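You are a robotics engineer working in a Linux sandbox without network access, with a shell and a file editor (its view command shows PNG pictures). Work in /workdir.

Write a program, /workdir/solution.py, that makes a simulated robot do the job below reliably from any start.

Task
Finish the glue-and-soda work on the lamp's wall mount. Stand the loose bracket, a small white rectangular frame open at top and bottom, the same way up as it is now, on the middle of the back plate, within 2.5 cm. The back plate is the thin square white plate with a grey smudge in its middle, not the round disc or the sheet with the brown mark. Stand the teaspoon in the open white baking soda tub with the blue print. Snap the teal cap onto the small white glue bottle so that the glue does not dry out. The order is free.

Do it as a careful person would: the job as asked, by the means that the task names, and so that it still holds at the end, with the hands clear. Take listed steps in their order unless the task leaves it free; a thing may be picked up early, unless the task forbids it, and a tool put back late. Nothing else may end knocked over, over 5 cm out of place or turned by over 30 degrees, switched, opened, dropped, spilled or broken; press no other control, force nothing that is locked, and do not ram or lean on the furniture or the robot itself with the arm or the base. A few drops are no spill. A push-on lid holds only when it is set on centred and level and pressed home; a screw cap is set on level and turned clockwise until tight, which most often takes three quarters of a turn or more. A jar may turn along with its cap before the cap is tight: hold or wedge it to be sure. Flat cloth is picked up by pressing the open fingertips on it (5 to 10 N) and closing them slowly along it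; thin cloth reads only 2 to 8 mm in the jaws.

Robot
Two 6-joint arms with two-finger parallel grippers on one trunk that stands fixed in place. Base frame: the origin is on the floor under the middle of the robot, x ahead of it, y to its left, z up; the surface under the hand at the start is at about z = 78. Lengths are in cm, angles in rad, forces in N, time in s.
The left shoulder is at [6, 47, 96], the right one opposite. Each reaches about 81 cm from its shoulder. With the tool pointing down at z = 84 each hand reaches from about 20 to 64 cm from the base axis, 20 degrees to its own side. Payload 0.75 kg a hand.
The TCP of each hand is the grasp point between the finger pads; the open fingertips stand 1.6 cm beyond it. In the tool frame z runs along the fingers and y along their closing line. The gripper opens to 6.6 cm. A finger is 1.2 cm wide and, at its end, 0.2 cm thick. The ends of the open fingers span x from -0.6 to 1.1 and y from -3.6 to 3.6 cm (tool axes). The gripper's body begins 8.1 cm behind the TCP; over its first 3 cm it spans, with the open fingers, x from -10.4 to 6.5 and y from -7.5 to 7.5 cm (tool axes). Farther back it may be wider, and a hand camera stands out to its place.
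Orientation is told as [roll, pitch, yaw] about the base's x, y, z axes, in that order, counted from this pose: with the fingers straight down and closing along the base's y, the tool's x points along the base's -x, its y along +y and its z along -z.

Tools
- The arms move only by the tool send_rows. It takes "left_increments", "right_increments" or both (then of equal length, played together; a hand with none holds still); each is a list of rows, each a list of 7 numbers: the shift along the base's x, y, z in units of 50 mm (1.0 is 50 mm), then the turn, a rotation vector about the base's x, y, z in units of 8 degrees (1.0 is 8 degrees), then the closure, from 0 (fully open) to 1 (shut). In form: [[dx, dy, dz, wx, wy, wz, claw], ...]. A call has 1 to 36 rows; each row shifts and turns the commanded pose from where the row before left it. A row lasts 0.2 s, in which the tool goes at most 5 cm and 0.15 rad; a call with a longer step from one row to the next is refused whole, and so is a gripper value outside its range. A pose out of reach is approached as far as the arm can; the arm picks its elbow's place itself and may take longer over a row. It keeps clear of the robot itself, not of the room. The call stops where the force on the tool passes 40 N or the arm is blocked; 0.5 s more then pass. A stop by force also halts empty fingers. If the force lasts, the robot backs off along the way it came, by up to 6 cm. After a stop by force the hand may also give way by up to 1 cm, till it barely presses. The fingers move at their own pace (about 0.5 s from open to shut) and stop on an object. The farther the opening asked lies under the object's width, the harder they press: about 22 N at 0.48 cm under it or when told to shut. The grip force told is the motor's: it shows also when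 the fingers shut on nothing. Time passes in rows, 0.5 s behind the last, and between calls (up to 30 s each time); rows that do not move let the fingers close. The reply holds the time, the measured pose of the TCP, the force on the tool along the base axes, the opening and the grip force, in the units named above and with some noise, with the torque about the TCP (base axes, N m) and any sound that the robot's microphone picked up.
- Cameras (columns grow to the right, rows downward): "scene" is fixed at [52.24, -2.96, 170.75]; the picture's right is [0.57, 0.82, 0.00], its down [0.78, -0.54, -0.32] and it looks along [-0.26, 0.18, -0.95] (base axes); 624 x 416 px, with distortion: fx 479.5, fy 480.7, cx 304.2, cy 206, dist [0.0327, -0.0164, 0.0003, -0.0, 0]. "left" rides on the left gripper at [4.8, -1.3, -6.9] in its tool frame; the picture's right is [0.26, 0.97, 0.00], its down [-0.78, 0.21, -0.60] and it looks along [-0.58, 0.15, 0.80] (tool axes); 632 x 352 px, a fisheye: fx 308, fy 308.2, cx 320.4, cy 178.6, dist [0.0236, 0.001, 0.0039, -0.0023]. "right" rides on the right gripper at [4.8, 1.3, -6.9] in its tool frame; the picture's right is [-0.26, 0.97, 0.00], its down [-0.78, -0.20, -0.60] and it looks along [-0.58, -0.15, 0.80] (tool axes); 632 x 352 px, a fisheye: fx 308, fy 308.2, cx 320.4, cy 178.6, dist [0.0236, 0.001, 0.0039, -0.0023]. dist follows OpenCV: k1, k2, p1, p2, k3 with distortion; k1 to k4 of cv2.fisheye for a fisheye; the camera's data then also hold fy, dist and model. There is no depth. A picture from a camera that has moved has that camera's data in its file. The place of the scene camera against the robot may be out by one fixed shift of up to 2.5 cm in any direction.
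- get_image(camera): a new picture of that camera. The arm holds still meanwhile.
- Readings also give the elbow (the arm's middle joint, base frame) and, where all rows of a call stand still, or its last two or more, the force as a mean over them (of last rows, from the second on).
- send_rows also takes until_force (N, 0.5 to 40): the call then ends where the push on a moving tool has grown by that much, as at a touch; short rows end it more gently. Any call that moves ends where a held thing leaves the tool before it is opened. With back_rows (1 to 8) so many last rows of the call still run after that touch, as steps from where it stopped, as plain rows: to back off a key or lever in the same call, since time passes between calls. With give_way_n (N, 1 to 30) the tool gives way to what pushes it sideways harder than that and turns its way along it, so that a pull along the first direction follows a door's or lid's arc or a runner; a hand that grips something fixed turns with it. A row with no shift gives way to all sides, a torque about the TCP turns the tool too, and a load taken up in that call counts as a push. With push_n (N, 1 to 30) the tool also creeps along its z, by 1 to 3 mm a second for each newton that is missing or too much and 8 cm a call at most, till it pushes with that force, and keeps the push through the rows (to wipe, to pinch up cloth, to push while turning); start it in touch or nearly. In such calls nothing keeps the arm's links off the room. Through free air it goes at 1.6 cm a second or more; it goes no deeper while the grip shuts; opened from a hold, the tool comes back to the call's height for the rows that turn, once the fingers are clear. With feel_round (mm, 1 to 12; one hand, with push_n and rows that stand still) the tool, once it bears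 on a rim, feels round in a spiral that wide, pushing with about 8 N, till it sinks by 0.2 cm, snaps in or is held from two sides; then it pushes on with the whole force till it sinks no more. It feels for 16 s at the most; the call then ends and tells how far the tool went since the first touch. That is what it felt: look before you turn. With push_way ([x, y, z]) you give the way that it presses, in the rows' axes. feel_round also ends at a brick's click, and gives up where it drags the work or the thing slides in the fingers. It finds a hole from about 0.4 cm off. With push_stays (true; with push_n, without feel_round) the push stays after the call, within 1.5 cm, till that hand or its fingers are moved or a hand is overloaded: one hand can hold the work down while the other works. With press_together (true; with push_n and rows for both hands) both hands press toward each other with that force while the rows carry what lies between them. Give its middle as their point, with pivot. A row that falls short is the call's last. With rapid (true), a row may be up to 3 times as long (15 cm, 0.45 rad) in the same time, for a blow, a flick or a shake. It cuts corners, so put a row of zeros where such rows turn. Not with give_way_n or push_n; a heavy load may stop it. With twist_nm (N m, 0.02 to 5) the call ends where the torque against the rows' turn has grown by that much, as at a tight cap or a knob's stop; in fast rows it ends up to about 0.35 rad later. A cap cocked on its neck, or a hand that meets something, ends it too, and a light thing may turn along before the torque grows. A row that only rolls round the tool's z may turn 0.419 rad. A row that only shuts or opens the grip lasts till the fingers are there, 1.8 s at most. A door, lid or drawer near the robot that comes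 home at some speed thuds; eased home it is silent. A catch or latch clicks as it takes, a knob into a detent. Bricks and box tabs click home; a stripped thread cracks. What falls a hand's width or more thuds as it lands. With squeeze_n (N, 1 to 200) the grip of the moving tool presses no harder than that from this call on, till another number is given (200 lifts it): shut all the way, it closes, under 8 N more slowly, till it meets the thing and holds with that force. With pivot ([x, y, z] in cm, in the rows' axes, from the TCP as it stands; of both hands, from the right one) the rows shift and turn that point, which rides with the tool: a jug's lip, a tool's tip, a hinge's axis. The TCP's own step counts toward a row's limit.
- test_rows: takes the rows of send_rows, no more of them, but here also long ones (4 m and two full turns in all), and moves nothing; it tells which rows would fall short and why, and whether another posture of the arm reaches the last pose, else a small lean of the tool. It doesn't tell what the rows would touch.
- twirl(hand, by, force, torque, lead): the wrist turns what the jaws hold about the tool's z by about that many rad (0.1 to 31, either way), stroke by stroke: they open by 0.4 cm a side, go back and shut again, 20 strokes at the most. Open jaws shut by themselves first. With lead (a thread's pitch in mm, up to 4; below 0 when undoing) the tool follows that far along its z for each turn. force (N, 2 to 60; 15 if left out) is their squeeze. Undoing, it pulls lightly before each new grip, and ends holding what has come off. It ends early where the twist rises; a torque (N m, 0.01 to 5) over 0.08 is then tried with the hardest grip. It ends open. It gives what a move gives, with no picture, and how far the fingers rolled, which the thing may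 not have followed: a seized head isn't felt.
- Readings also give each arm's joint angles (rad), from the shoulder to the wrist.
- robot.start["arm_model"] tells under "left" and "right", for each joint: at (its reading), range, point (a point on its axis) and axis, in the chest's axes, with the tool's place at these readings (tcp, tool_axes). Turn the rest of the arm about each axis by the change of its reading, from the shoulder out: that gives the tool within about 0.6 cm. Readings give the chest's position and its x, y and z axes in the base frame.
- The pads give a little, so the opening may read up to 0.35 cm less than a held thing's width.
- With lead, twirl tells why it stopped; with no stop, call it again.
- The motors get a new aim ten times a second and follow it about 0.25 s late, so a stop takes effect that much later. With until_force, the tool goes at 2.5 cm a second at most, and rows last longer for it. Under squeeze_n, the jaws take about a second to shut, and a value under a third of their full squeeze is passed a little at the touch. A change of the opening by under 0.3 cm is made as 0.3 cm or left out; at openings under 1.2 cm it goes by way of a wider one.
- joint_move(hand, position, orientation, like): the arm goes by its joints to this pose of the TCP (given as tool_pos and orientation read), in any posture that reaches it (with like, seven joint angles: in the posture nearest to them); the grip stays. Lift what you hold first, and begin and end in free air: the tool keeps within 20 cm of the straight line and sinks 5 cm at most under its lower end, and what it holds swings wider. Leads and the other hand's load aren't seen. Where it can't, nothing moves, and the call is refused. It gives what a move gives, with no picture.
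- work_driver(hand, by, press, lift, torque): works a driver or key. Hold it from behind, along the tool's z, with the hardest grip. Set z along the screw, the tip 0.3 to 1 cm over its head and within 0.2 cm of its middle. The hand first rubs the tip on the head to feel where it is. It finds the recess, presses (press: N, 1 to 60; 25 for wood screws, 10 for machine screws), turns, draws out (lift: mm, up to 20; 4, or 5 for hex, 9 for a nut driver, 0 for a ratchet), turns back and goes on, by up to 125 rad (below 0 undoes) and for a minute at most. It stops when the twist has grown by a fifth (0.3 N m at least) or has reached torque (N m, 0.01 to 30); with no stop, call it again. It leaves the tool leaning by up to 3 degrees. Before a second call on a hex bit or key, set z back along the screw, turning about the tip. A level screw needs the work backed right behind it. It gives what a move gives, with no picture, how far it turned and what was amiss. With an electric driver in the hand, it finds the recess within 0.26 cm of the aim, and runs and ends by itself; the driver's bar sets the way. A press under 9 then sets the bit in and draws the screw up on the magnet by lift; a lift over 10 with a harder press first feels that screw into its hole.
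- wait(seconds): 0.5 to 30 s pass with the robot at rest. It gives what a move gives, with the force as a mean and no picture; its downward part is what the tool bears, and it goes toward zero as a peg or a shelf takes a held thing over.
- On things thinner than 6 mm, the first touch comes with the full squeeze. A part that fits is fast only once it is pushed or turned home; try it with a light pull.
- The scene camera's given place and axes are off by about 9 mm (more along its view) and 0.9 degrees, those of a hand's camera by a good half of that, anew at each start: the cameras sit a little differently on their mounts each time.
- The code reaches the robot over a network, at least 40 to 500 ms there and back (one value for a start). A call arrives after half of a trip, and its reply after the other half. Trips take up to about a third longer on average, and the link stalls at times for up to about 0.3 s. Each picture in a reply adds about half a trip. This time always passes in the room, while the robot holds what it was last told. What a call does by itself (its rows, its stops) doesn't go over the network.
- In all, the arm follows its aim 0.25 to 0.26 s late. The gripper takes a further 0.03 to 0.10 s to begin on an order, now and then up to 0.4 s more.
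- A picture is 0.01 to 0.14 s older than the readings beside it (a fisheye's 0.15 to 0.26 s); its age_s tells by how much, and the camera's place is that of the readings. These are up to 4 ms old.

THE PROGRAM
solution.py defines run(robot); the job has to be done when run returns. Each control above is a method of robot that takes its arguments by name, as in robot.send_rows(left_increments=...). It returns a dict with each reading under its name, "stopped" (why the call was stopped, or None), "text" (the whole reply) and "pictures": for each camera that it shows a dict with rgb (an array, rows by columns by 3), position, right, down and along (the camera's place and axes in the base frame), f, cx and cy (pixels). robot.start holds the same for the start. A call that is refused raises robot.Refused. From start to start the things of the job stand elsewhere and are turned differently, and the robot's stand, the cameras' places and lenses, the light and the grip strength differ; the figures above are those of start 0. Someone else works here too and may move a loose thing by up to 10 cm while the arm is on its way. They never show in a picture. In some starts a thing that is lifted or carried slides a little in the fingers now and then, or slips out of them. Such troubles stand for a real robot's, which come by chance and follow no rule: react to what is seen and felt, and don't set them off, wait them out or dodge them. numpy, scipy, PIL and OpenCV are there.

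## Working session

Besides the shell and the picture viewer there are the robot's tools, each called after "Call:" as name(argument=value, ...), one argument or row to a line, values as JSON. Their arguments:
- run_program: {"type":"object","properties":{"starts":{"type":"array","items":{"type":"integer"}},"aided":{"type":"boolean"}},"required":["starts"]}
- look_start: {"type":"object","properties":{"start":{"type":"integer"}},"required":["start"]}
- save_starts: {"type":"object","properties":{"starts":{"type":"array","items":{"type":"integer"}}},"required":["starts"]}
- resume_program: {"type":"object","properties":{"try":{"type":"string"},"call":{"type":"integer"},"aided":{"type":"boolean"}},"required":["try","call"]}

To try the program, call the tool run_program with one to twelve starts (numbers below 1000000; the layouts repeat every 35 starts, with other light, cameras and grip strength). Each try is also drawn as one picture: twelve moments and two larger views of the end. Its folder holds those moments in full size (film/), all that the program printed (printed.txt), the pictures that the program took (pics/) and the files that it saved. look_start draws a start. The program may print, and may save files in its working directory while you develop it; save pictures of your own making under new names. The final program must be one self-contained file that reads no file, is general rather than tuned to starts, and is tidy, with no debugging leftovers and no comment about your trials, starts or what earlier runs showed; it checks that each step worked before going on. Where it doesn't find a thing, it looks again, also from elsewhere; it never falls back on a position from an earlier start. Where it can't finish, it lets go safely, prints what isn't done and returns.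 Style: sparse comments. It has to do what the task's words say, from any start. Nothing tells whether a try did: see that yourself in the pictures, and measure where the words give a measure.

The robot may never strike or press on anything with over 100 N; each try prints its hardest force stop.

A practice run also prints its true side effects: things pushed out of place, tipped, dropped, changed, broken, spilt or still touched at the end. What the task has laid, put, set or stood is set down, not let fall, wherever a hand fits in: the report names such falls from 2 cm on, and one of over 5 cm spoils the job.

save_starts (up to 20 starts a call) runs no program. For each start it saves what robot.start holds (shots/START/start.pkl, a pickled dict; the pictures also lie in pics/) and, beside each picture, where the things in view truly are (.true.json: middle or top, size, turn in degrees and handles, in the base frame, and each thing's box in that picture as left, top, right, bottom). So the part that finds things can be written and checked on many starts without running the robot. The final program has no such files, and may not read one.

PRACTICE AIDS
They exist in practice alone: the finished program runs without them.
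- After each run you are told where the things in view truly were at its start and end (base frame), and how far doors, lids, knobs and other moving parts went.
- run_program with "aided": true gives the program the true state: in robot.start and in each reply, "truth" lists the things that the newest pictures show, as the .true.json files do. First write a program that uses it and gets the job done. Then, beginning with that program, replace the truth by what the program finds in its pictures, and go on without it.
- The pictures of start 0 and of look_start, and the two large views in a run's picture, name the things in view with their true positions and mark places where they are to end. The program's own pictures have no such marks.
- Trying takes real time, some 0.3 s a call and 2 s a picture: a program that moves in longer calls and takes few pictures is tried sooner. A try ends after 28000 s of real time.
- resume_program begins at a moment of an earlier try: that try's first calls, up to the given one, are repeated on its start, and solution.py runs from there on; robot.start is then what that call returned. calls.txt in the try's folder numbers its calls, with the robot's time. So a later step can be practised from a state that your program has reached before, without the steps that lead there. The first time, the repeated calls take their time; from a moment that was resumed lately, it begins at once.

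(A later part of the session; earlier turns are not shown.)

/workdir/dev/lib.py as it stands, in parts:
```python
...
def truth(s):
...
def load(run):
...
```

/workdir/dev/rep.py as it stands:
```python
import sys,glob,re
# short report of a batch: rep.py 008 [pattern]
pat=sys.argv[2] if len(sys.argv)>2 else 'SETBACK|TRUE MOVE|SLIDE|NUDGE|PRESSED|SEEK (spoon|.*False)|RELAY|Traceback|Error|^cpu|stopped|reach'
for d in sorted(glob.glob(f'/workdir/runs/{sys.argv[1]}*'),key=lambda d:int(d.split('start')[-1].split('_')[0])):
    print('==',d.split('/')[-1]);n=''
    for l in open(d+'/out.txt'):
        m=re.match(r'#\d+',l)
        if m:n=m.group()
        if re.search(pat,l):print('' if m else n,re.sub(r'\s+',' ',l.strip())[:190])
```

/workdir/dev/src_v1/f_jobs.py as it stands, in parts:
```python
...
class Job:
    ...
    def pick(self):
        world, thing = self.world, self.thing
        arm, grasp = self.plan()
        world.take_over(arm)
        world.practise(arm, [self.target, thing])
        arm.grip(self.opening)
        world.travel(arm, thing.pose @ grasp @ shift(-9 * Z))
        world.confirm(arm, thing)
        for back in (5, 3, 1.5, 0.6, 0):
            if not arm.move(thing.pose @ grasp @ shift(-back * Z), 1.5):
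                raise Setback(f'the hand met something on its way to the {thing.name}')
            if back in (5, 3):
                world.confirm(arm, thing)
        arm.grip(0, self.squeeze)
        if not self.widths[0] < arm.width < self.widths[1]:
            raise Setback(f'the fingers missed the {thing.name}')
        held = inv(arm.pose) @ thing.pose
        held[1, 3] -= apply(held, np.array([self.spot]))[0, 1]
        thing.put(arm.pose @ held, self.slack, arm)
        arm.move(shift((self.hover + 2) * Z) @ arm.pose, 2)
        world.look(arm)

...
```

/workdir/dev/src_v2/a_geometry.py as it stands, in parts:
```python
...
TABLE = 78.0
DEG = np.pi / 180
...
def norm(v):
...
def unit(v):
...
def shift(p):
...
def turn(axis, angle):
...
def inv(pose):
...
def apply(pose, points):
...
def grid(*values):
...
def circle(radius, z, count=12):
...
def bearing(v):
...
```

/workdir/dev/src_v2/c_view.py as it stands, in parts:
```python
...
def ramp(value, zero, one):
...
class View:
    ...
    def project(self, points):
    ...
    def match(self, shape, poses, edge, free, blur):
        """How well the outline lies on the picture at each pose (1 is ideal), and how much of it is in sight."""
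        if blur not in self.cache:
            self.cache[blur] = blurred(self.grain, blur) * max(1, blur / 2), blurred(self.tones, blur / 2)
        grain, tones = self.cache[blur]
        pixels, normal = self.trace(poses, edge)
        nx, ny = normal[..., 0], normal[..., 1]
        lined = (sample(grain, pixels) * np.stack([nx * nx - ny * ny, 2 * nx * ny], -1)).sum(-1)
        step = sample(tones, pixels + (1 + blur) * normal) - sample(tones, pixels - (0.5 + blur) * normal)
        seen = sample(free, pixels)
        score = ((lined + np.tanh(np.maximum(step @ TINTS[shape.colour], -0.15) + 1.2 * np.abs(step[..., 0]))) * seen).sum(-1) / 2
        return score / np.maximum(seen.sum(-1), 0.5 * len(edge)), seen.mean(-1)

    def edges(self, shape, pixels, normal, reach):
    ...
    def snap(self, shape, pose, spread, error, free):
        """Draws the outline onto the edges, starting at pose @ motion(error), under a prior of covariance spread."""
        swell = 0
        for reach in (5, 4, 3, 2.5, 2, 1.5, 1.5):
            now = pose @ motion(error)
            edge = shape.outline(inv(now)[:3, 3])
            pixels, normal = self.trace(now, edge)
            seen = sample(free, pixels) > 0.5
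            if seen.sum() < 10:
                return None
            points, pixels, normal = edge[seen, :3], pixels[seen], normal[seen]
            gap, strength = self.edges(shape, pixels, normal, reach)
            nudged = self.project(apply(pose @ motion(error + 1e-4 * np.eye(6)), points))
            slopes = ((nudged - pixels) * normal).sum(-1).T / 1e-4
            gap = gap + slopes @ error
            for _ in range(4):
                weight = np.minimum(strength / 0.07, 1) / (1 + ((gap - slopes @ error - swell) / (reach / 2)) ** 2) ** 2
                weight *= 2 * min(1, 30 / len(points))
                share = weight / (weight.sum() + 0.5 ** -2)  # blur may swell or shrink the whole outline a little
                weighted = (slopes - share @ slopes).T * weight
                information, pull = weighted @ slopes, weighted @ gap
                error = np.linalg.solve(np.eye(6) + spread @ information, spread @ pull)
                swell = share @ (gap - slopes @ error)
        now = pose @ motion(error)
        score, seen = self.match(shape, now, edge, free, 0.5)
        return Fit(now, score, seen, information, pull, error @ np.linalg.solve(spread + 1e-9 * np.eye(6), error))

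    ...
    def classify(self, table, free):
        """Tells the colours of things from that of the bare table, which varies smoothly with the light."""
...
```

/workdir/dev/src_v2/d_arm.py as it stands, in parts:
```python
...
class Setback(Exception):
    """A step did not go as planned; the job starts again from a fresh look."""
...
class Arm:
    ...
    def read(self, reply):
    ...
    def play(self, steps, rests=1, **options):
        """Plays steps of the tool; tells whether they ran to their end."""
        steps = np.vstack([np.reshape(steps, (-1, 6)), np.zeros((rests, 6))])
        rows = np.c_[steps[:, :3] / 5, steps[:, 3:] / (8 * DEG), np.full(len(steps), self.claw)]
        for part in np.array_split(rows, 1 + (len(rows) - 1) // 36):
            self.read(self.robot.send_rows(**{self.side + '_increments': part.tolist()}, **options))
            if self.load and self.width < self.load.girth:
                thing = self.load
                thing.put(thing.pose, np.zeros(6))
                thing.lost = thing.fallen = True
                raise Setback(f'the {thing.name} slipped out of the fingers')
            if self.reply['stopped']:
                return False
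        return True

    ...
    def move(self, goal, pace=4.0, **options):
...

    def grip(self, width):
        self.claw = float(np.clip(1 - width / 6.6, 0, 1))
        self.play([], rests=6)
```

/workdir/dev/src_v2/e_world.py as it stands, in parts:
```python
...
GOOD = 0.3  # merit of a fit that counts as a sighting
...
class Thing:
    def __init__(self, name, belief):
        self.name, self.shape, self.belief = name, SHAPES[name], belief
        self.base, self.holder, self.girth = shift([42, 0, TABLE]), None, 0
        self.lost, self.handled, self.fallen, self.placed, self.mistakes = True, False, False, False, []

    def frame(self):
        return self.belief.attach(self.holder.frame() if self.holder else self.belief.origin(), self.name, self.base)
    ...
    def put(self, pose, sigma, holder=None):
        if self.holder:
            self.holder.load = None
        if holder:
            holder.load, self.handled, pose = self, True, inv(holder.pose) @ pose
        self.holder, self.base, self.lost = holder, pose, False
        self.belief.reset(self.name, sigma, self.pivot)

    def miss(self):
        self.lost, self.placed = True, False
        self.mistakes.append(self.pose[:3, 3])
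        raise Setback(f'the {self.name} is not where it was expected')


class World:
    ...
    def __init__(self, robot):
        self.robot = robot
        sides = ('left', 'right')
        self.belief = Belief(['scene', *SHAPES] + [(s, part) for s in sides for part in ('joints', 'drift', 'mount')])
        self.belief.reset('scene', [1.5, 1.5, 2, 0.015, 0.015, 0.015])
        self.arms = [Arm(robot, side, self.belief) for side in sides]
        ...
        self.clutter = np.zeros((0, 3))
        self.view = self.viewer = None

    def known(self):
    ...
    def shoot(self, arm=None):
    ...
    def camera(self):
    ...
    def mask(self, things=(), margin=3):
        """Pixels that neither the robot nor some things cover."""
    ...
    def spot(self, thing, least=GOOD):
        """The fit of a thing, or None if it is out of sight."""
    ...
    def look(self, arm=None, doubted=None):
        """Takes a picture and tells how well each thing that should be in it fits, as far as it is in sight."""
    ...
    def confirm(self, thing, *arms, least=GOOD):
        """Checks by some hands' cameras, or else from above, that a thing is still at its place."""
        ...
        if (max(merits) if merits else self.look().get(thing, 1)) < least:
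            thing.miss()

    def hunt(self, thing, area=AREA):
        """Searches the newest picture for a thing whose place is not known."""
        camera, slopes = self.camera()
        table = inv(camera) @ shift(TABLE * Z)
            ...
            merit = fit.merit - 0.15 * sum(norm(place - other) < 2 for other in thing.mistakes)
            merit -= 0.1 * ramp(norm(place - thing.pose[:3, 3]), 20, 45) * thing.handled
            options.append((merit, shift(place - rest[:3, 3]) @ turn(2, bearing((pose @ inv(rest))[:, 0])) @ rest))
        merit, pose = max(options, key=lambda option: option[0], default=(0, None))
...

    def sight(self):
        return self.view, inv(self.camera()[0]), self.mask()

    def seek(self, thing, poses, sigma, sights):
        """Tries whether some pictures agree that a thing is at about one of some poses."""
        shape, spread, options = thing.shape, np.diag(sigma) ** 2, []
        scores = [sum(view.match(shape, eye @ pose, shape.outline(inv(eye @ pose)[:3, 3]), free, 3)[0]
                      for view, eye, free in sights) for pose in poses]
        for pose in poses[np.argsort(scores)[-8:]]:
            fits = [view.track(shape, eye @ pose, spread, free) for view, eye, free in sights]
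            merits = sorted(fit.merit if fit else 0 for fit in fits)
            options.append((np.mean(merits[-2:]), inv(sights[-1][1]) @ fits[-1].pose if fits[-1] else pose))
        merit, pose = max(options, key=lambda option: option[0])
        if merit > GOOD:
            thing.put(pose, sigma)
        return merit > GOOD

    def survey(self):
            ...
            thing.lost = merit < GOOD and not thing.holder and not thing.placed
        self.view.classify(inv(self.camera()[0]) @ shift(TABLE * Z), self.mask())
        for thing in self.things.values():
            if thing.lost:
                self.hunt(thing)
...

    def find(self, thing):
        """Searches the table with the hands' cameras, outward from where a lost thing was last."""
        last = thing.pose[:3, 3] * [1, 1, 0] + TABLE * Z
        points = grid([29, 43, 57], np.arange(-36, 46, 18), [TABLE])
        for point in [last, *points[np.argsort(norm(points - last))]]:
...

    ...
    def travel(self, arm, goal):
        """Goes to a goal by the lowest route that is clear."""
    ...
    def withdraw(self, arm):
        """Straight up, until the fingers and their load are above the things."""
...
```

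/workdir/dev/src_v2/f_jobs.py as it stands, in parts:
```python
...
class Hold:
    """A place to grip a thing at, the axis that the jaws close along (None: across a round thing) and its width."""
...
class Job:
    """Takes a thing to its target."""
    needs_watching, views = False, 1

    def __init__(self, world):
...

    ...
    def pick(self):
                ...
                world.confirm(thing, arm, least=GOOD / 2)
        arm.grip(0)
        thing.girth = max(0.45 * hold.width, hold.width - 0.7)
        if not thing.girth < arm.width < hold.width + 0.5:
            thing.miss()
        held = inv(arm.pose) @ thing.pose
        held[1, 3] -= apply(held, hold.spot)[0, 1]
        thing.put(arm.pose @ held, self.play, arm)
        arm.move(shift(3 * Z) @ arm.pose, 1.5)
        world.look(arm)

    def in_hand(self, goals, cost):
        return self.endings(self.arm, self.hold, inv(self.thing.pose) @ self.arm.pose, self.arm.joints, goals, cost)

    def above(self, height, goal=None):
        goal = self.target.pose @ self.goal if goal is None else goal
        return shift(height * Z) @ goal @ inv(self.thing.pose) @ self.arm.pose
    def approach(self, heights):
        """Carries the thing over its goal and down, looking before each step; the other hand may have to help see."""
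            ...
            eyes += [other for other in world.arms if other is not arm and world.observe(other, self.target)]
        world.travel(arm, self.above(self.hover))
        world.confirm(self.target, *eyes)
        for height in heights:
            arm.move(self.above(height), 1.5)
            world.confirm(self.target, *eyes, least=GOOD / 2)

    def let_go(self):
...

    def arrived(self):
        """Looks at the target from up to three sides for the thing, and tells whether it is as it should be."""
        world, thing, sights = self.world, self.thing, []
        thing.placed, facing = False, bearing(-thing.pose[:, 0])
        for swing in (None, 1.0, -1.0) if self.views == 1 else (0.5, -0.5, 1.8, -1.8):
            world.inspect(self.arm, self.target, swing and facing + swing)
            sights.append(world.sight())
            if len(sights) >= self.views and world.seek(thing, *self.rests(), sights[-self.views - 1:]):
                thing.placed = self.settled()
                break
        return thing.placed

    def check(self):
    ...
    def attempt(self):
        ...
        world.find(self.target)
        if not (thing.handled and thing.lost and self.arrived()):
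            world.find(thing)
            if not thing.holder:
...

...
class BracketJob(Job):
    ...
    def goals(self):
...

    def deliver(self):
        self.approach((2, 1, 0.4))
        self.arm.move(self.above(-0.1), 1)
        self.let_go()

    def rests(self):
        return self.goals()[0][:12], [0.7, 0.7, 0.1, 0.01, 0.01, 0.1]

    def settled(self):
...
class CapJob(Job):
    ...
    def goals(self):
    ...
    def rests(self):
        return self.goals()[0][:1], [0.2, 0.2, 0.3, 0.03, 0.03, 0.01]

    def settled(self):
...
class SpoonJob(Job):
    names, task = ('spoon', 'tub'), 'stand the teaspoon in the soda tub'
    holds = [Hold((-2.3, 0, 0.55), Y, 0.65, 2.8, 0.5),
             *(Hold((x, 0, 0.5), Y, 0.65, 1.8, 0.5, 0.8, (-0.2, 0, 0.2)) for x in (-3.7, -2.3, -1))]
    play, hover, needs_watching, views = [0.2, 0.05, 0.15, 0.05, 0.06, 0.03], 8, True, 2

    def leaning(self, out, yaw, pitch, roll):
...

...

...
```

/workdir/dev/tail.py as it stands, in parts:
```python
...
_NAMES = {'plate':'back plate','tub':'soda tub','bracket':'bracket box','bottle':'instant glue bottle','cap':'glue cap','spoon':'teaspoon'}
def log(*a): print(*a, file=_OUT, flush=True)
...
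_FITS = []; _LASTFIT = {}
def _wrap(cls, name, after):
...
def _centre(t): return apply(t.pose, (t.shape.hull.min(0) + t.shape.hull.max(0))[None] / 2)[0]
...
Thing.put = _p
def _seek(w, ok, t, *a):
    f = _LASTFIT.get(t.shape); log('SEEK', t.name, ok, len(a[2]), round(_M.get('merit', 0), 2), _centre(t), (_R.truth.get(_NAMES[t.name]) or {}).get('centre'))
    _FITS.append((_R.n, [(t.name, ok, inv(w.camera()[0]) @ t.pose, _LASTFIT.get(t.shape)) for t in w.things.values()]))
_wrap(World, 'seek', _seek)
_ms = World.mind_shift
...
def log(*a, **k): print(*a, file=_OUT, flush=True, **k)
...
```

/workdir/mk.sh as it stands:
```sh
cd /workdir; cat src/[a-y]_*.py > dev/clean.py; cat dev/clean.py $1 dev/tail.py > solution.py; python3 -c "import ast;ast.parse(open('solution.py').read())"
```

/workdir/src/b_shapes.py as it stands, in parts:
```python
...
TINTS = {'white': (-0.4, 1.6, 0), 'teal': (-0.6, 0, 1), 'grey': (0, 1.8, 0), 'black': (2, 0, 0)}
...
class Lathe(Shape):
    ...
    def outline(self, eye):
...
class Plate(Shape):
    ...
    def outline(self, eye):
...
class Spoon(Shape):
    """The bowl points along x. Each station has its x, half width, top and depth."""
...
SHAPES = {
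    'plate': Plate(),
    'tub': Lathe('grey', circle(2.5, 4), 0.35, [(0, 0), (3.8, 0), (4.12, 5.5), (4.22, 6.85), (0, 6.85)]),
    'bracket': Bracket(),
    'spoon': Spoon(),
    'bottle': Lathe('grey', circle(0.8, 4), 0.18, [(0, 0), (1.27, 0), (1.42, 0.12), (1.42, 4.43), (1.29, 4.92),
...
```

```bash
cd /workdir && cat > /tmp/ed.py <<'E'
def rep(p, a, b, n=1):
    p='/workdir/'+p; s=open(p).read()
    assert s.count(a)>=1, (p, a)
    assert n!=1 or s.count(a)==1, ('many', p, a)
    open(p,'w').write(s.replace(a,b))
E
python3 - <<'E'
import sys; sys.path.insert(0,'/tmp')
from ed import rep
# view
rep('src/c_view.py','''        score = ((lined + np.tanh(np.maximum(step @ TINTS[shape.colour], -0.15) + 1.2 * np.abs(step[..., 0]))) * seen).sum(-1) / 2
        return score / np.maximum(seen.sum(-1), 0.5 * len(edge)), seen.mean(-1)
''','''        contrast = np.tanh(np.maximum(step @ TINTS[shape.colour], -0.15) + 1.2 * np.abs(step[..., 0]))
        score = ((lined + contrast) * seen).sum(-1) / np.maximum(2 * seen.sum(-1), len(edge))
        size = self.focal[0] * norm(np.ptp(edge[:, :3], axis=0)) / norm(poses[..., :3, 3])
        side_on = ramp(norm(np.ptp(pixels, axis=-2)) / size, 0.2, 0.5)
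        return score * side_on, seen.mean(-1)
''')
# arm
rep('src/d_arm.py','''            if self.load and self.width < self.load.girth:
                thing = self.load
                thing.put(thing.pose, np.zeros(6))
                thing.lost = thing.fallen = True
                raise Setback(f'the {thing.name} slipped out of the fingers')
''','''            if self.load and (self.width < self.load.girth or 'left the tool' in str(self.reply['stopped'])):
                thing = self.load
                thing.put(thing.pose, np.zeros(6))
                thing.fallen = True
                thing.miss('slipped out of the fingers')
''')
rep('src/d_arm.py','''    def grip(self, width):
        self.claw = float(np.clip(1 - width / 6.6, 0, 1))
        self.play([], rests=6)
''','''    def grip(self, width, squeeze=200):
        self.claw = float(np.clip(1 - width / 6.6, 0, 1))
        self.play([], rests=7, squeeze_n=squeeze)
''')
# world
rep('src/e_world.py','''        self.base, self.holder, self.girth = shift([42, 0, TABLE]), None, 0
        self.lost, self.handled, self.fallen, self.placed, self.mistakes = True, False, False, False, []
''','''        self.base, self.holder, self.girth = shift([42, 0, TABLE]), None, 0
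        self.lost, self.handled, self.fallen, self.placed = True, False, False, False
        self.last, self.mistakes = None, []  # where a hand last saw or left it, and where it was wrongly supposed
''')
rep('src/e_world.py','''        if self.holder:
            self.holder.load = None
        if holder:''','''        if self.holder:
            self.holder.load, self.last = None, pose[:3, 3]
        if holder:''')
rep('src/e_world.py','''    def miss(self):
        self.lost, self.placed = True, False
        self.mistakes.append(self.pose[:3, 3])
        raise Setback(f'the {self.name} is not where it was expected')
''','''    def strayed(self, place):
        return 0 if self.last is None else norm((place - self.last)[:2])

    def miss(self, how='is not where it was expected'):
        self.lost, self.placed = True, False
        if self.last is None or self.strayed(self.pose[:3, 3]) > 3:
            self.mistakes.append(self.pose[:3, 3])
        raise Setback(f'the {self.name} {how}')
''')
rep('src/e_world.py','''        self.view = self.viewer = None
''','''        self.view = self.viewer = self.backdrop = None
''')
rep('src/e_world.py','''            thing.miss()

    def hunt''','''            thing.miss()
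        if merits:
            thing.last = thing.pose[:3, 3]

    def hunt''')
rep('src/e_world.py','''            merit -= 0.1 * ramp(norm(place - thing.pose[:3, 3]), 20, 45) * thing.handled
''','''            merit -= 0.1 * ramp(thing.strayed(place), 12, 30)
            if not self.viewer and thing.strayed(place) > 4:  # what lay there from the start is something else
                edge = thing.shape.outline(inv(fit.pose)[:3, 3])
                merit -= 0.5 * max(0, self.backdrop.match(thing.shape, fit.pose, edge, self.backdrop.free, 0.5)[0])
''')
rep('src/e_world.py','''    def seek(self, thing, poses, sigma, sights):
        """Tries whether some pictures agree that a thing is at about one of some poses."""
        shape, spread, options = thing.shape, np.diag(sigma) ** 2, []
''','''    def seek(self, shape, poses, sigma, sights):
        """The pose, near one of those given, that some pictures best agree on, and its merit."""
        spread, options = np.diag(sigma) ** 2, []
''')
rep('src/e_world.py','''            merits = sorted(fit.merit if fit else 0 for fit in fits)
            options.append((np.mean(merits[-2:]), inv(sights[-1][1]) @ fits[-1].pose if fits[-1] else pose))
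        merit, pose = max(options, key=lambda option: option[0])
        if merit > GOOD:
            thing.put(pose, sigma)
        return merit > GOOD
''','''            merits = [fit.merit if fit else 0 for fit in fits]
            best = np.argmax(merits)
            options.append((inv(sights[best][1]) @ fits[best].pose if fits[best] else pose, np.mean(sorted(merits)[-2:])))
        return max(options, key=lambda option: option[1])
''')
rep('src/e_world.py','''        self.view.classify(inv(self.camera()[0]) @ shift(TABLE * Z), self.mask())
        for thing in self.things.values():''','''        self.view.classify(inv(self.camera()[0]) @ shift(TABLE * Z), self.mask())
        self.backdrop = self.backdrop or self.view
        for thing in self.things.values():''')
rep('src/e_world.py','''        last = thing.pose[:3, 3] * [1, 1, 0] + TABLE * Z
''','''        last = (thing.pose[:3, 3] if thing.last is None else thing.last) * [1, 1, 0] + TABLE * Z
''')
# jobs
rep('src/f_jobs.py','''    needs_watching, views = False, 1
''','''    squeeze, needs_watching, views = 200, False, 1
''')
rep('src/f_jobs.py','''        arm.grip(0)
        thing.girth = max(0.45 * hold.width, hold.width - 0.7)
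        if not thing.girth < arm.width < hold.width + 0.5:
            thing.miss()
''','''        arm.grip(0, self.squeeze)
        thing.girth = max(0.05, hold.width - 0.7)
        if not thing.girth < arm.width < hold.width + 0.5:
            thing.miss('was not gripped')
''')
rep('src/f_jobs.py','''        arm.move(shift(3 * Z) @ arm.pose, 1.5)
        world.look(arm)

''','''        arm.move(shift(3 * Z) @ arm.pose, 1.5)
        if not self.mind_roll():
            world.look(arm)

    def mind_roll(self):
        return False

''')
rep('src/f_jobs.py','''        world.travel(arm, self.above(self.hover))
        world.confirm(self.target, *eyes)
        for height in heights:
            arm.move(self.above(height), 1.5)
            world.confirm(self.target, *eyes, least=GOOD / 2)
''','''        for height in (self.hover, *heights):
            if height == self.hover:
                world.travel(arm, self.above(height))
            else:
                arm.move(self.above(height), 1.5)
            if self.mind_roll():
                world.withdraw(arm)
                return self.approach(heights)
            world.confirm(self.target, *eyes, least=GOOD if height == self.hover else GOOD / 2)
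''')
rep('src/f_jobs.py','''    def arrived(self):
        """Looks at the target from up to three sides for the thing, and tells whether it is as it should be."""
        world, thing, sights = self.world, self.thing, []
        thing.placed, facing = False, bearing(-thing.pose[:, 0])
''','''    def sight(self):
        return self.world.sight()

    def arrived(self):
        """Looks at the target from several sides for the thing, and tells whether it is as it should be."""
        world, thing, sights = self.world, self.thing, []
        thing.placed, facing = False, bearing(-thing.pose[:, 0])
''')
rep('src/f_jobs.py','''            sights.append(world.sight())
            if len(sights) >= self.views and world.seek(thing, *self.rests(), sights[-self.views - 1:]):
                thing.placed = self.settled()
                break
        return thing.placed
''','''            sights.append(self.sight())
            if len(sights) >= self.views:
                shape, poses, sigma = self.rests()
                pose, merit = world.seek(shape, poses, sigma, sights[-self.views - 1:])
                if merit > GOOD + 0.03:
                    thing.put(pose, sigma)
                    thing.placed = self.settled()
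                    break
        return thing.placed
''')
rep('src/f_jobs.py','''        if not (thing.handled and thing.lost and self.arrived()):
''','''        left_near = thing.handled and not thing.holder and thing.strayed(self.target.middle) < 12
        if not (left_near and self.arrived()):
''')
rep('src/f_jobs.py','''        return self.goals()[0][:12], [0.7''','''        return self.thing.shape, self.goals()[0][:12], [0.7''')
rep('src/f_jobs.py','''        return self.goals()[0][:1], [0.2''','''        return self.thing.shape, self.goals()[0][:1], [0.2''')
rep('src/f_jobs.py','''    holds = [Hold((-2.3, 0, 0.55), Y, 0.65, 2.8, 0.5),
             *(Hold((x, 0, 0.5), Y, 0.65, 1.8, 0.5, 0.8, (-0.2, 0, 0.2)) for x in (-3.7, -2.3, -1))]
    play, hover, needs_watching, views = [0.2, 0.05, 0.15, 0.05, 0.06, 0.03], 8, True, 2
''','''    holds = [Hold((-2.3, 0, 0.5), Y, 0.65, 2.8, 0.7),
             *(Hold((x, 0, 0.96 + 0.2 * x), Y, 0.65, 1.8, 0.7, 0.8, (-0.2, 0, 0.2)) for x in (-3.6, -2.3, -1))]
    play, hover = [0.2, 0.05, 0.15, 0.05, 0.06, 0.03], 8
    squeeze, needs_watching, views = 12, True, 2
''')
rep('src/f_jobs.py','''    def deliver(self):
        self.approach((7, 4, 2))
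''','''    def mind_roll(self):
        """Held by its edges, the flat handle may roll onto its faces, one way or the other."""
        world, arm, handle = self.world, self.arm, shift(self.hold.spot[0]) @ turn(1, -0.2)
        held = inv(arm.pose) @ self.thing.pose @ handle
        if arm.width > 0.42 or abs(held[1, 2]) > 0.7:
            return False
        arm.play([], rests=8)
        along = unit(held[:3, 0] * [1, 0, 1])
        held[:3, :3] = np.c_[along, np.cross(Y, along), Y]
        world.shoot(arm)
        poses = arm.pose @ held @ turn(0, [0, np.pi]) @ inv(handle)
        pose, _ = world.seek(self.thing.shape, poses, [0.2, 0.2, 0.05, 0.03, 0.03, 0.08], [world.sight()])
        self.thing.put(pose, [0.2, 0.05, 0.2, 0.03, 0.15, 0.03], arm)
        return True

    def deliver(self):
        self.approach((7, 4, 2))
''')
rep('src/f_jobs.py','''    def rests(self):
        yaw, pitch, roll = grid(np.arange(0, 360, 6), [43, 50, 58, 68], [0, 180]).T * DEG
        return self.leaning(''','''    def sight(self):
        """Leaves out the tub's own edges, which would pass for the handle."""
        view, eye, free = self.world.sight()
        tub = eye @ self.target.pose
        edges = np.vstack([self.target.shape.outline(inv(tub)[:3, 3])[:, :3], circle(4.1, 6.85, 80)])
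        for pixel in np.round(view.project(apply(tub, edges))).astype(int):
            cv2.circle(free, pixel.tolist(), 4, 0, -1)
        return view, eye, free

    def rests(self):
        yaw, pitch, roll = grid(np.arange(0, 360, 5), [43, 50, 58, 68], [0, 180]).T * DEG
        return Spoon(7), self.leaning(''')
rep('src/f_jobs.py','''            for _ in range(4):
                if not job.thing.placed:''','''            for _ in range(5):
                if not job.thing.placed:''')
# tail
rep('dev/tail.py','''def _seek(w, ok, t, *a):
    f = _LASTFIT.get(t.shape); log('SEEK', t.name, ok, len(a[2]), round(_M.get('merit', 0), 2), _centre(t), (_R.truth.get(_NAMES[t.name]) or {}).get('centre'))
    _FITS.append((_R.n, [(t.name, ok, inv(w.camera()[0]) @ t.pose, _LASTFIT.get(t.shape)) for t in w.things.values()]))
''','''def _seek(w, out, shape, poses, sigma, sights):
    name = next((t.name for t in w.things.values() if t.shape is shape), 'spoon'); ok = out[1] > GOOD + .03
    h = SHAPES[name].hull
    log('SEEK', name, ok, len(sights), round(out[1], 2), apply(out[0], (h.min(0) + h.max(0))[None] / 2)[0], (_R.truth.get(_NAMES[name]) or {}).get('centre'))
    _FITS.append((_R.n, [(t.name, ok, inv(w.camera()[0]) @ (out[0] if t.name == name else t.pose), None if t.name == name else _LASTFIT.get(t.shape)) for t in w.things.values()]))
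_wrap(SpoonJob, 'mind_roll', lambda j, o: o and log('ROLLED', j.arm.width))
''')
rep('dev/rep.py','SETBACK|','SETBACK|ROLLED|')
E
sh mk.sh && echo ok
```

```text
ok
```

Call:
run_program(
  starts=[4,7,8,11,12,13],
  aided=true,
)

```text
start 4: the program ran to its end; ended at 272 s after 142 calls; force stops 0; side effects: none; picture: runs/010_start4/film.png
truly, at the start (base frame, cm): bracket box middle [31.3, 10.2, 80.0], turned -90.0 degrees; back plate middle [43.8, 23.7, 78.1], turned -26.0 degrees; teaspoon middle [45.7, -20.8, 78.7], turned -50.0 degrees; soda tub middle [44.9, 9.6, 81.5], turned 95.0 degrees; instant glue bottle middle [34.2, 1.1, 82.3], turned 20.0 degrees; glue cap middle [33.0, 5.0, 79.4], turned -90.0 degrees; pipe lamp body middle [60.8, 21.0, 83.6], turned -114.0 degrees; small powder cup middle [62.3, 7.8, 79.6], turned -90.0 degrees
truly, at the end (base frame, cm): bracket box middle [43.7, 23.7, 80.2], turned -101.0 degrees; back plate middle [43.8, 23.7, 78.1], turned -26.0 degrees; teaspoon middle [46.1, 12.2, 83.8], turned -115.0 degrees; soda tub middle [44.9, 9.7, 81.5], turned 95.0 degrees; instant glue bottle middle [34.3, 1.1, 82.3], turned 20.0 degrees; marked pipe middle [57.0, 48.0, 84.8], turned -90.0 degrees; pipe cradle middle [57.0, 48.0, 79.8], turned -90.0 degrees; top disc middle [55.0, 65.0, 78.1], turned -90.0 degrees; pencil middle [58.6, -63.5, 78.4], turned 4.0 degrees; drawing compass middle [58.1, -68.5, 78.6], turned 0.0 degrees; paper sheet middle [60.5, -45.0, 78.0], its own corners [[49.7, -30.3, 78.0], [50.2, -60.0, 78.0], [71.2, -59.7, 78.0], [70.7, -30.0, 78.0]], 100% lying open; compass leg middle [59.6, -70.9, 78.6], turned to 12.0 degrees (shut 0.0, open 75.0)
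truly, parts that move: compass leg turns from 0 (shut) to 75 (open) degrees: 12 at the start, 12 to 12 on the way, 12 at the end; test lamp switch turns from -12 (shut) to 12 (open) degrees: -12 at the start, -12 to -12 on the way, -12 at the end; kitchen scale tare button slides from 0 (shut) to 2 (open) mm: -0 at the start, -0 to -0 on the way, -0 at the end
done: stand the bracket on the back plate
done: snap the cap onto the glue bottle
done: stand the teaspoon in the soda tub

start 7: the program ran to its end; ended at 280 s after 148 calls; force stops 0; side effects: none; picture: runs/010_start7/film.png
truly, at the start (base frame, cm): bracket box middle [45.2, 15.6, 80.0], turned -90.0 degrees; back plate middle [50.2, 25.2, 78.1], turned 25.0 degrees; teaspoon middle [37.5, -25.4, 78.7], turned -74.0 degrees; soda tub middle [52.7, -0.9, 81.5], turned 169.0 degrees; instant glue bottle middle [44.0, -11.2, 82.3], turned -163.0 degrees; glue cap middle [38.0, 10.0, 79.4], turned -90.0 degrees
truly, at the end (base frame, cm): bracket box middle [50.2, 25.2, 80.2], turned -140.0 degrees; back plate middle [50.2, 25.2, 78.1], turned 25.0 degrees; teaspoon middle [55.9, -0.9, 84.1], turned -179.0 degrees; soda tub middle [52.7, -0.9, 81.5], turned 169.0 degrees; instant glue bottle middle [44.0, -11.2, 82.3], turned -163.0 degrees; marked pipe middle [62.0, 53.0, 84.8], turned -90.0 degrees; pipe cradle middle [62.0, 53.0, 79.8], turned -90.0 degrees; drawing compass middle [63.2, -63.5, 78.6], turned 0.0 degrees; pencil middle [63.7, -58.5, 78.4], turned 4.0 degrees; top disc middle [60.0, 70.0, 78.1], turned -90.0 degrees
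done: stand the bracket on the back plate
done: snap the cap onto the glue bottle
done: stand the teaspoon in the soda tub

start 8: the program ran to its end; ended at 262 s after 145 calls; force stops 0; side effects: none; picture: runs/010_start8/film.png
truly, at the start (base frame, cm): bracket box middle [27.4, 10.4, 80.0], turned -90.0 degrees; back plate middle [34.2, 23.8, 78.1], turned 157.0 degrees; teaspoon middle [31.9, -18.0, 78.7], turned 65.0 degrees; soda tub middle [57.7, -1.2, 81.5], turned -177.0 degrees; instant glue bottle middle [36.9, -7.0, 82.3], turned 88.0 degrees; glue cap middle [33.0, 5.0, 79.4], turned -90.0 degrees; pipe lamp body middle [60.8, 21.0, 83.6], turned -114.0 degrees; small powder cup middle [62.3, 7.8, 79.6], turned -90.0 degrees
truly, at the end (base frame, cm): bracket box middle [34.2, 23.7, 80.2], turned -97.0 degrees; back plate middle [34.2, 23.8, 78.1], turned 157.0 degrees; teaspoon middle [60.6, -0.2, 84.0], turned -155.0 degrees; soda tub middle [57.8, -1.2, 81.5], turned -177.0 degrees; instant glue bottle middle [36.9, -7.0, 82.3], turned 87.0 degrees; marked pipe middle [57.0, 48.0, 84.8], turned -90.0 degrees; pipe cradle middle [57.0, 48.0, 79.8], turned -90.0 degrees; top disc middle [55.0, 65.0, 78.1], turned -90.0 degrees; pencil middle [58.7, -63.5, 78.4], turned 4.0 degrees; drawing compass middle [58.2, -68.5, 78.6], turned 0.0 degrees; paper sheet middle [60.5, -45.0, 78.0], its own corners [[49.7, -30.3, 78.0], [50.3, -60.0, 78.0], [71.3, -59.7, 78.0], [70.7, -30.0, 78.0]], 100% lying open; compass leg middle [59.6, -70.9, 78.6], turned to 12.0 degrees (shut 0.0, open 75.0)
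truly, parts that move: compass leg turns from 0 (shut) to 75 (open) degrees: 12 at the start, 12 to 12 on the way, 12 at the end
done: stand the bracket on the back plate
done: snap the cap onto the glue bottle
done: stand the teaspoon in the soda tub

start 11: the program ran to its end; ended at 280 s after 154 calls; force stops 0; side effects: none; picture: runs/010_start11/film.png
truly, at the start (base frame, cm): bracket box middle [39.2, 4.6, 80.0], turned -90.0 degrees; back plate middle [44.6, 32.1, 78.1], turned -163.0 degrees; teaspoon middle [38.0, -27.4, 78.7], turned -162.0 degrees; soda tub middle [48.3, -3.9, 81.5], turned 170.0 degrees; instant glue bottle middle [38.3, -5.6, 82.3], turned 75.0 degrees; glue cap middle [33.0, 5.0, 79.4], turned -90.0 degrees; pipe lamp body middle [60.8, 21.0, 83.6], turned -114.0 degrees; small powder cup middle [62.3, 7.8, 79.6], turned -90.0 degrees
truly, at the end (base frame, cm): bracket box middle [44.4, 32.1, 80.2], turned -58.0 degrees; back plate middle [44.6, 32.1, 78.1], turned -163.0 degrees; teaspoon middle [50.9, -3.3, 84.0], turned 177.0 degrees; soda tub middle [48.4, -3.9, 81.5], turned 170.0 degrees; instant glue bottle middle [38.3, -5.6, 82.3], turned 75.0 degrees; marked pipe middle [57.0, 48.0, 84.8], turned -90.0 degrees; pipe cradle middle [57.0, 48.0, 79.8], turned -90.0 degrees; top disc middle [55.0, 65.0, 78.1], turned -90.0 degrees; pencil middle [58.7, -63.5, 78.4], turned 4.0 degrees; drawing compass middle [58.2, -68.5, 78.6], turned 0.0 degrees; paper sheet middle [60.5, -45.0, 78.0], its own corners [[49.7, -30.3, 78.0], [50.3, -60.0, 78.0], [71.3, -59.7, 78.0], [70.7, -30.0, 78.0]], 100% lying open; compass leg middle [59.6, -70.9, 78.6], turned to 12.0 degrees (shut 0.0, open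 75.0)
truly, parts that move: compass leg turns from 0 (shut) to 75 (open) degrees: 12 at the start, 12 to 12 on the way, 12 at the end
stand the bracket on the back plate: the bracket is not where it was expected
stand the teaspoon in the soda tub: the spoon slipped out of the fingers
done: stand the bracket on the back plate
done: snap the cap onto the glue bottle
done: stand the teaspoon in the soda tub

start 12: the program ran to its end; ended at 257 s after 151 calls; force stops 0; side effects: none; picture: runs/010_start12/film.png
truly, at the start (base frame, cm): bracket box middle [39.1, 11.1, 80.0], turned -90.0 degrees; back plate middle [39.1, 22.6, 78.1], turned 58.0 degrees; teaspoon middle [32.8, -18.1, 78.7], turned -30.0 degrees; soda tub middle [56.2, -5.7, 81.5], turned 67.0 degrees; instant glue bottle middle [42.6, 0.6, 82.3], turned -139.0 degrees; glue cap middle [33.0, 5.0, 79.4], turned -90.0 degrees; pipe lamp body middle [60.8, 21.0, 83.6], turned -114.0 degrees; small powder cup middle [62.3, 7.8, 79.6], turned -90.0 degrees; marked pipe middle [57.0, 48.0, 84.8], turned -90.0 degrees
truly, at the end (base frame, cm): bracket box middle [39.1, 22.6, 80.2], turned -106.0 degrees; back plate middle [39.1, 22.6, 78.1], turned 59.0 degrees; teaspoon middle [56.4, -3.2, 83.6], turned -99.0 degrees; soda tub middle [56.2, -5.7, 81.5], turned 67.0 degrees; instant glue bottle middle [42.5, 0.6, 82.3], turned -140.0 degrees; marked pipe middle [57.0, 48.0, 84.8], turned -90.0 degrees; pipe cradle middle [57.0, 48.0, 79.8], turned -90.0 degrees; top disc middle [55.0, 65.0, 78.1], turned -90.0 degrees; pencil middle [58.7, -63.5, 78.4], turned 4.0 degrees; drawing compass middle [58.2, -68.5, 78.6], turned 0.0 degrees; paper sheet middle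 [60.5, -45.0, 78.0], its own corners [[49.7, -30.3, 78.0], [50.3, -60.0, 78.0], [71.3, -59.7, 78.0], [70.7, -30.0, 78.0]], 100% lying open; compass leg middle [59.6, -70.9, 78.6], turned to 12.0 degrees (shut 0.0, open 75.0)
truly, parts that move: compass leg turns from 0 (shut) to 75 (open) degrees: 12 at the start, 12 to 12 on the way, 12 at the end
done: stand the bracket on the back plate
done: snap the cap onto the glue bottle
done: stand the teaspoon in the soda tub

start 13: the program ran to its end; ended at 259 s after 165 calls; force stops 0; side effects: none; picture: runs/010_start13/film.png
truly, at the start (base frame, cm): bracket box middle [26.9, 13.2, 80.0], turned -90.0 degrees; back plate middle [36.3, 35.2, 78.1], turned 164.0 degrees; teaspoon middle [36.6, -10.7, 78.7], turned -151.0 degrees; soda tub middle [54.9, 1.3, 81.5], turned -32.0 degrees; instant glue bottle middle [36.0, 5.4, 82.3], turned 108.0 degrees; glue cap middle [33.0, 10.0, 79.4], turned -90.0 degrees; pipe lamp body middle [60.8, 26.0, 83.6], turned -114.0 degrees; small powder cup middle [62.3, 12.8, 79.6], turned -90.0 degrees; marked pipe middle [57.0, 53.0, 84.8], turned -90.0 degrees; pipe cradle middle [57.0, 53.0, 79.8], turned -90.0 degrees
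truly, at the end (base frame, cm): bracket box middle [36.4, 35.1, 80.2], turned -90.0 degrees; back plate middle [36.3, 35.2, 78.1], turned 164.0 degrees; teaspoon middle [57.8, 2.2, 83.9], turned -160.0 degrees; soda tub middle [55.0, 1.3, 81.5], turned -32.0 degrees; instant glue bottle middle [36.0, 5.3, 82.3], turned 108.0 degrees; marked pipe middle [57.0, 53.0, 84.8], turned -90.0 degrees; pipe cradle middle [57.0, 53.0, 79.8], turned -90.0 degrees; drawing compass middle [58.1, -63.5, 78.6], turned 0.0 degrees; pencil middle [58.6, -58.5, 78.4], turned 4.0 degrees; top disc middle [55.0, 70.0, 78.1], turned -90.0 degrees; compass leg middle [59.6, -65.9, 78.6], turned to 12.0 degrees (shut 0.0, open 75.0); paper sheet middle [60.5, -40.0, 78.0], its own corners [[49.7, -25.3, 78.0], [50.2, -55.0, 78.0], [71.2, -54.7, 78.0], [70.7, -25.0, 78.0]], 100% lying open
truly, parts that move: compass leg turns from 0 (shut) to 75 (open) degrees: 12 at the start, 12 to 12 on the way, 12 at the end; kitchen scale tare button slides from 0 (shut) to 2 (open) mm: -0 at the start, -0 to -0 on the way, -0 at the end
stand the bracket on the back plate: the bracket is not where it was expected
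done: stand the bracket on the back plate
done: snap the cap onto the glue bottle
done: stand the teaspoon in the soda tub
```

```bash
cd /workdir && python3 dev/rep.py 010; python3 dev/slips.py 010; for s in 4 7 8 11 12 13; do echo == $s; grep -E "PLAN spoon|held spoon" runs/010_start$s/out.txt | cut -c1-150 | awk '/PLAN/{c=0} {if(c<3)print; c++}'; done
```

```text
== 010_start4
#80 PRESSED True steps 6 F [ 5 2 7 8 10 10 5]
 #127 r n=7 [44.62 10.14 90.74] w 0.63 F [ 1.9 2.6 -1.4] stopped in row 4 (right hand): the force on the tool changed by as much as was asked; the commanded pose now lies on the row's line, a
#135 SEEK spoon True 2 0.54 [45.52 11.68 83.68] [46.1, 12.2, 83.8]
#142 cpu 41 calls 142
== 010_start7
#92 PRESSED True steps 9 F [ 6 7 5 7 11 11 15 16 17 8]
 #132 r n=6 [53.66 -1.05 87.44] w 0.64 F [-0.6 -0.8 -0.9] stopped in row 7 (right hand): the force on the tool changed by as much as was asked; the commanded pose now lies on the row's line, 
#140 SEEK spoon True 2 0.58 [55.98 -0.94 84.08] [55.9, -0.9, 84.1]
#148 cpu 36 calls 148
== 010_start8
#90 PRESSED True steps 8 F [ 4 5 9 12 16 16 18 23 3]
#137 SEEK spoon True 2 0.53 [59.8 -0.02 83.76] [60.6, -0.2, 84.0]
#145 cpu 39 calls 145
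== 010_start11
#20 TRUE MOVE bracket ([39.2, 4.6, 80.0], 0) -> [46.8, 4.8, 80.0] 0 hand [38.49 4.55 85.77]
#20 SETBACK #20 the bracket is not where it was expected
#101 PRESSED True steps 6 F [-1 3 8 14 12 14 2]
#136 SETBACK #137 the spoon slipped out of the fingers
#146 SEEK spoon True 2 0.39 [50.45 -2.89 83.6 ] [50.9, -3.3, 84.0]
#154 cpu 47 calls 154
== 010_start12
#96 PRESSED True steps 13 F [ 2 2 3 7 5 8 9 8 16 12 13 22 18 0]
#143 SEEK spoon True 2 0.5 [55.69 -2.94 83.13] [56.4, -3.2, 83.6]
#151 cpu 40 calls 151
== 010_start13
#20 TRUE MOVE bracket ([26.9, 13.2, 80.0], 0) -> [27.3, 19.1, 80.0] 0 hand [26.81 13.81 85.6 ]
#20 SETBACK #20 the bracket is not where it was expected
#103 PRESSED True steps 6 F [ 6 6 6 5 14 16 5]
#158 SEEK spoon True 2 0.57 [57.34 2.52 83.74] [57.8, 2.2, 83.9]
#165 cpu 46 calls 165
10_start11 137 4 stopped stopped in row 4 (right hand): the held thing left the tool; the commanded pose is now the measured one heard None w 0.0 gf 0.0 [51.43, -2.74, 91.5]
     before 134 0.72 22.5 [51.28, -2.89, 94.09] [-0.317, -0.822, 0.461]
== 4
PLAN spoon right hold 0 [ 0.87  0.86  1.41 -0.6   1.06 -1.04] tool z [ 0.32 -0.38 -0.87] x [ 0.55 -0.67  0.5 ]
      held spoon est [ 44.67 -21.23  81.12] tilt 0.8 true [45.7, -20.9, 81.2] 1 | relerr [-0.33  0.18 -0.01] true [  0.8 -30.5  -0.3] tgt tilt 0
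      held spoon est [45.42 10.38 92.25] tilt 70.0 true [45.7, 10.3, 92.5] 72 | relerr [ 0.41  0.58 -0.18] true [ 0.8  0.7 11. ] tgt tilt 0
== 7
PLAN spoon right hold 0 [0.65 0.62 1.74 0.   0.78 1.94] tool z [ 0.  0. -1.] x [-0.28  0.96  0.  ]
      held spoon est [ 37.25 -25.26  81.66] tilt 0.1 true [37.3, -25.3, 81.7] 2 | relerr [-0.14  0.19  0.03] true [-15.4 -24.4   0.2] tgt tilt 0
      held spoon est [54.35 -0.8  92.75] tilt 72.1 true [54.6, -0.8, 93.0] 75 | relerr [-0.34  0.16 -0.18] true [ 1.9  0.1 11.5] tgt tilt 0
== 8
PLAN spoon right hold 0 [ 0.84  0.57  1.83  0.    0.74 -0.31] tool z [ 0.  0. -1.] x [-0.41 -0.91  0.  ]
      held spoon est [ 31.22 -18.31  81.27] tilt 0.7 true [31.8, -18.2, 81.4] 1 | relerr [-0.03 -0.13 -0.06] true [-25.9 -17.   -0.1] tgt tilt 0
      held spoon est [58.45 -0.25 92.16] tilt 68.6 true [59.1, -0.4, 92.4] 74 | relerr [-0.1   0.13 -0.17] true [ 1.4  0.8 10.9] tgt tilt 0
== 11
PLAN spoon right hold 1 [ 0.6   0.86  1.32 -0.13  1.27  0.29] tool z [-0.17 -0.27 -0.95] x [-0.91 -0.32  0.26]
      held spoon est [ 37.96 -27.05  81.35] tilt 0.5 true [37.9, -27.6, 81.5] 3 | relerr [ 0.39 -0.04 -0.07] true [-10.4 -23.7   0. ] tgt tilt 0
      held spoon est [50.46 -2.12 92.14] tilt 62.7 true [50.6, -3.0, 92.2] 63 | relerr [0.2  0.29 0.01] true [ 2.3  0.9 10.7] tgt tilt 0
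== 12
PLAN spoon right hold 0 [ 1.03  0.63  1.76 -0.37  0.79  1.8 ] tool z [ 0.23 -0.13 -0.97] x [-0.85  0.47 -0.26]
      held spoon est [ 32.1  -17.62  81.71] tilt 0.2 true [32.7, -18.2, 81.7] 1 | relerr [ 0.12 -0.17  0.08] true [-23.5 -12.5   0.2] tgt tilt 0
      held spoon est [55.77 -3.34 92.34] tilt 70.2 true [56.3, -4.3, 92.2] 71 | relerr [0.2  0.22 0.21] true [ 0.1  1.4 10.7] tgt tilt 0
== 13
PLAN spoon right hold 0 [0.83 1.1  0.85 0.08 1.44 0.31] tool z [-0.23 -0.12 -0.97] x [-0.85 -0.46  0.26]
      held spoon est [ 36.29 -10.45  81.55] tilt 0.3 true [36.7, -10.8, 81.5] 0 | relerr [-0.01  0.05  0.12] true [-18.2 -12.1   0. ] tgt tilt 0
      held spoon est [56.21  2.63 93.27] tilt 72.8 true [56.9, 2.3, 93.4] 73 | relerr [-0.29  0.03 -0.06] true [ 2.   1.  11.9] tgt tilt 0
```

```bash
cd /workdir && awk '/^#11[89] /{p=1} p{print} /^#139 /{exit}' runs/010_start11/out.txt | cut -c1-200; awk '/^#124 /{p=1} p{print} /^#130 /{exit}' runs/010_start4/out.txt | cut -c1-300; python3 - <<'E'
import pickle
for s,a,b in ((11,120,138),(4,108,129),(7,112,133)):
    L=pickle.load(open(f'/workdir/runs/010_start{s}/log.pkl','rb'))
    print(s,[(n,o['right_width'],o['right_grasp_force']) for n,(k,kw,o) in enumerate(L) if a<=n<=b and 'right_width' in o])
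E
```

```text
#118 r n=2 [ 42.3 -24.6  82.7] w 1.84 F [3.3 3.6 4.9]   err [-0.17 -0.01  0.14] 0.3
#119 LOOK right  +spo 0.62/0.5/0
#120 r n=2 [ 42.28 -25.19  81.17] w 1.84 F [3.7 3.6 5. ]   err [ 0.06 -0.18  0.03] 0.1
#121 LOOK right  +spo 0.53/0.4/1
#122 r n=1 [ 41.96 -25.2   80.24] w 1.84 F [2.9 0.9 4.8]   err [-0.11  0.05 -0.05] 0.3
#123 r n=1 [ 42.05 -25.31  79.83] w 1.8 F [ 7.9  6.7 10.7]   err [0.09 0.1  0.11] 0.4
#124 r n=0 [ 41.95 -25.12  79.71] w 0.72 F [0.1 4.  7.3]   
#125 r n=5 [ 41.86 -25.36  82.39] w 0.72 F [-3.  -2.5 -9.1]   err [-0.1  -0.25 -0.31] 0.7
#126 LOOK right  +spoH 0.19/0.3/2
      held spoon est [ 37.96 -27.05  81.35] tilt 0.5 true [37.9, -27.6, 81.5] 3 | relerr [ 0.39 -0.04 -0.07] true [-10.4 -23.7   0. ] tgt tilt 0
#127 l n=15 [30.62 13.89 98.36] w 6.59 F [-0.1  0.7  5.9]   err [-0.3   0.16 -0.79] 1.1
#128 r n=14 [51.22 -1.46 96.43] w 0.72 F [ -9.3 -16.2  -0.3]   err [ 0.51  0.49 -0.65] 1.1
#129 LOOK right  +spoH 0.20/0.3/1
      held spoon est [50.46 -2.12 92.14] tilt 62.7 true [50.6, -3.0, 92.2] 63 | relerr [0.2  0.29 0.01] true [ 2.3  0.9 10.7] tgt tilt 0
#130 LOOK left  +tub 0.51/1.0/0 -spoH 0.21/0.8/0 +bot 0.42/0.7/0 +cap 0.67/1.0/0
      held spoon est [50.47 -2.13 92.14] tilt 62.7 true [50.6, -3.0, 92.2] 63 | relerr [0.2  0.29 0.01] true [ 2.3  0.9 10.7] tgt tilt 0
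#131 r n=3 [50.46 -2.08 95.66] w 0.72 F [15.6 24.1  0. ]   err [-0.18 -0.09 -0.38] 0.8
#132 LOOK right  +spoH 0.20/0.3/2
      held spoon est [49.55 -2.75 91.41] tilt 61.2 true [49.7, -3.6, 91.4] 61 | relerr [0.18 0.27 0.08] true [1.4 0.3 9.9] tgt tilt 0
#133 LOOK left  +tub 0.52/1.0/0 -spoH 0.24/0.8/1 +bot 0.43/0.7/0 +cap 0.67/1.0/0
      held spoon est [49.55 -2.75 91.41] tilt 61.2 true [49.7, -3.6, 91.4] 61 | relerr [0.18 0.27 0.08] true [1.4 0.3 9.9] tgt tilt 0
#134 r n=4 [50.58 -2.15 93.75] w 0.72 F [2.9 5.3 5.6]   err [-0.05 -0.16  0.7 ] 0.4
#135 LOOK right  +spoH 0.21/0.3/1
      held spoon est [49.77 -2.77 89.48] tilt 62.4 true [49.9, -3.6, 89.5] 63 | relerr [0.2  0.26 0.05] true [1.6 0.3 8. ] tgt tilt 0
#136 LOOK left  +tub 0.53/1.0/0 +spoH 0.39/0.8/1 +bot 0.43/0.7/0 +cap 0.68/1.0/0
      held spoon est [49.59 -2.87 89.44] tilt 61.9 true [49.9, -3.6, 89.5] 63 | relerr [0.   0.14 0.01] true [1.6 0.3 8. ] tgt tilt 0

SETBACK #137 the spoon slipped out of the fingers
#138 r n=0 [50.67 -2.1  91.13] w 1.8 F [ 0.8  0.8 -0.3]   
#139 l n=15 [ 30.12  51.72 105.99] w 6.59 F [ 2.1 -0.9 -8. ]   err [ 0.12 -0.22  1.16] 1.3
#124 r n=3 [44.57 10.02 91.49] w 0.63 F [4.  4.3 5.6]   err [-0.19 -0.01  0.97] 0.8
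#125 LOOK right  +tub 0.27/0.3/2 +bra 0.61/0.9/1 -spoH 0.11/0.2/2
      held spoon est [44.72 10.15 88.13] tilt 72.4 true [45.1, 10.1, 88.3] 74 | relerr [ 0.27  0.55 -0.11] true [0.2 0.5 6.8] tgt tilt 0
#126 LOOK left  +pla 0.81/0.5/0 +tub 0.59/1.0/0 +bra 0.61/0.9/0 -spoH 0.16/0.8/11 +bot 0.48/0.7/0 +cap 0.72/1.0/0
      held spoon est [44.72 10.16 88.13] tilt 72.4 true [45.1, 10.0, 88.2] 74 | relerr [ 0.27  0.65 -0.01] true [0.2 0.4 6.7] tgt tilt 0
AIM spoon [ 0.96  1.06  0.77  0.11  0.59 -0.17] tool z [ 0.33  0.58 -0.75] x [-0.36 -0.65 -0.67]
#127 r n=7 [44.62 10.14 90.74] w 0.63 F [ 1.9  2.6 -1.4] stopped in row 4 (right hand): the force on the tool changed by as much as was asked; the commanded pose now lies on the row's line, as far along as the tool got  err [-0.15  0.1   2.23] 0.9
#128 r n=0 [44.62 10.14 90.76] w 2.83 F [-1.5 -1.  -2.4]   
#129 r n=9 [43.91  8.82 97.89] w 2.83 F [-2.6 -1.2 -8.9]   err [0.14 0.16 0.33] 0.6
#130 l n=11 [ 29.98  51.92 104.41] w 6.58 F [-10.1  -3.3  -7.9]   err [ 0.02 -0.07 -0.57] 1.8
11 [(120, 1.84, 0.1), (122, 1.84, 0.0), (123, 1.8, 0.1), (124, 0.72, 22.6), (125, 0.72, 22.5), (127, 0.72, 22.1), (128, 0.72, 22.3), (131, 0.72, 21.6), (134, 0.72, 22.5), (137, 0.0, 0.0), (138, 1.8, 0.1)]
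4 [(109, 2.8, 0.2), (110, 2.87, 2.1), (111, 0.66, 28.4), (112, 0.63, 27.7), (114, 0.63, 28.2), (115, 0.63, 27.2), (118, 0.63, 27.3), (121, 0.63, 27.7), (124, 0.63, 27.9), (127, 0.63, 28.0), (128, 2.83, 0.1), (129, 2.83, 0.0)]
7 [(113, 2.8, 0.0), (114, 2.8, 0.1), (115, 0.66, 21.5), (116, 0.66, 21.9), (118, 0.66, 21.0), (119, 0.66, 21.2), (120, 0.64, 21.2), (123, 0.64, 20.4), (126, 0.64, 21.0), (129, 0.64, 20.8), (132, 0.64, 20.8), (133, 2.84, 0.1)]
```

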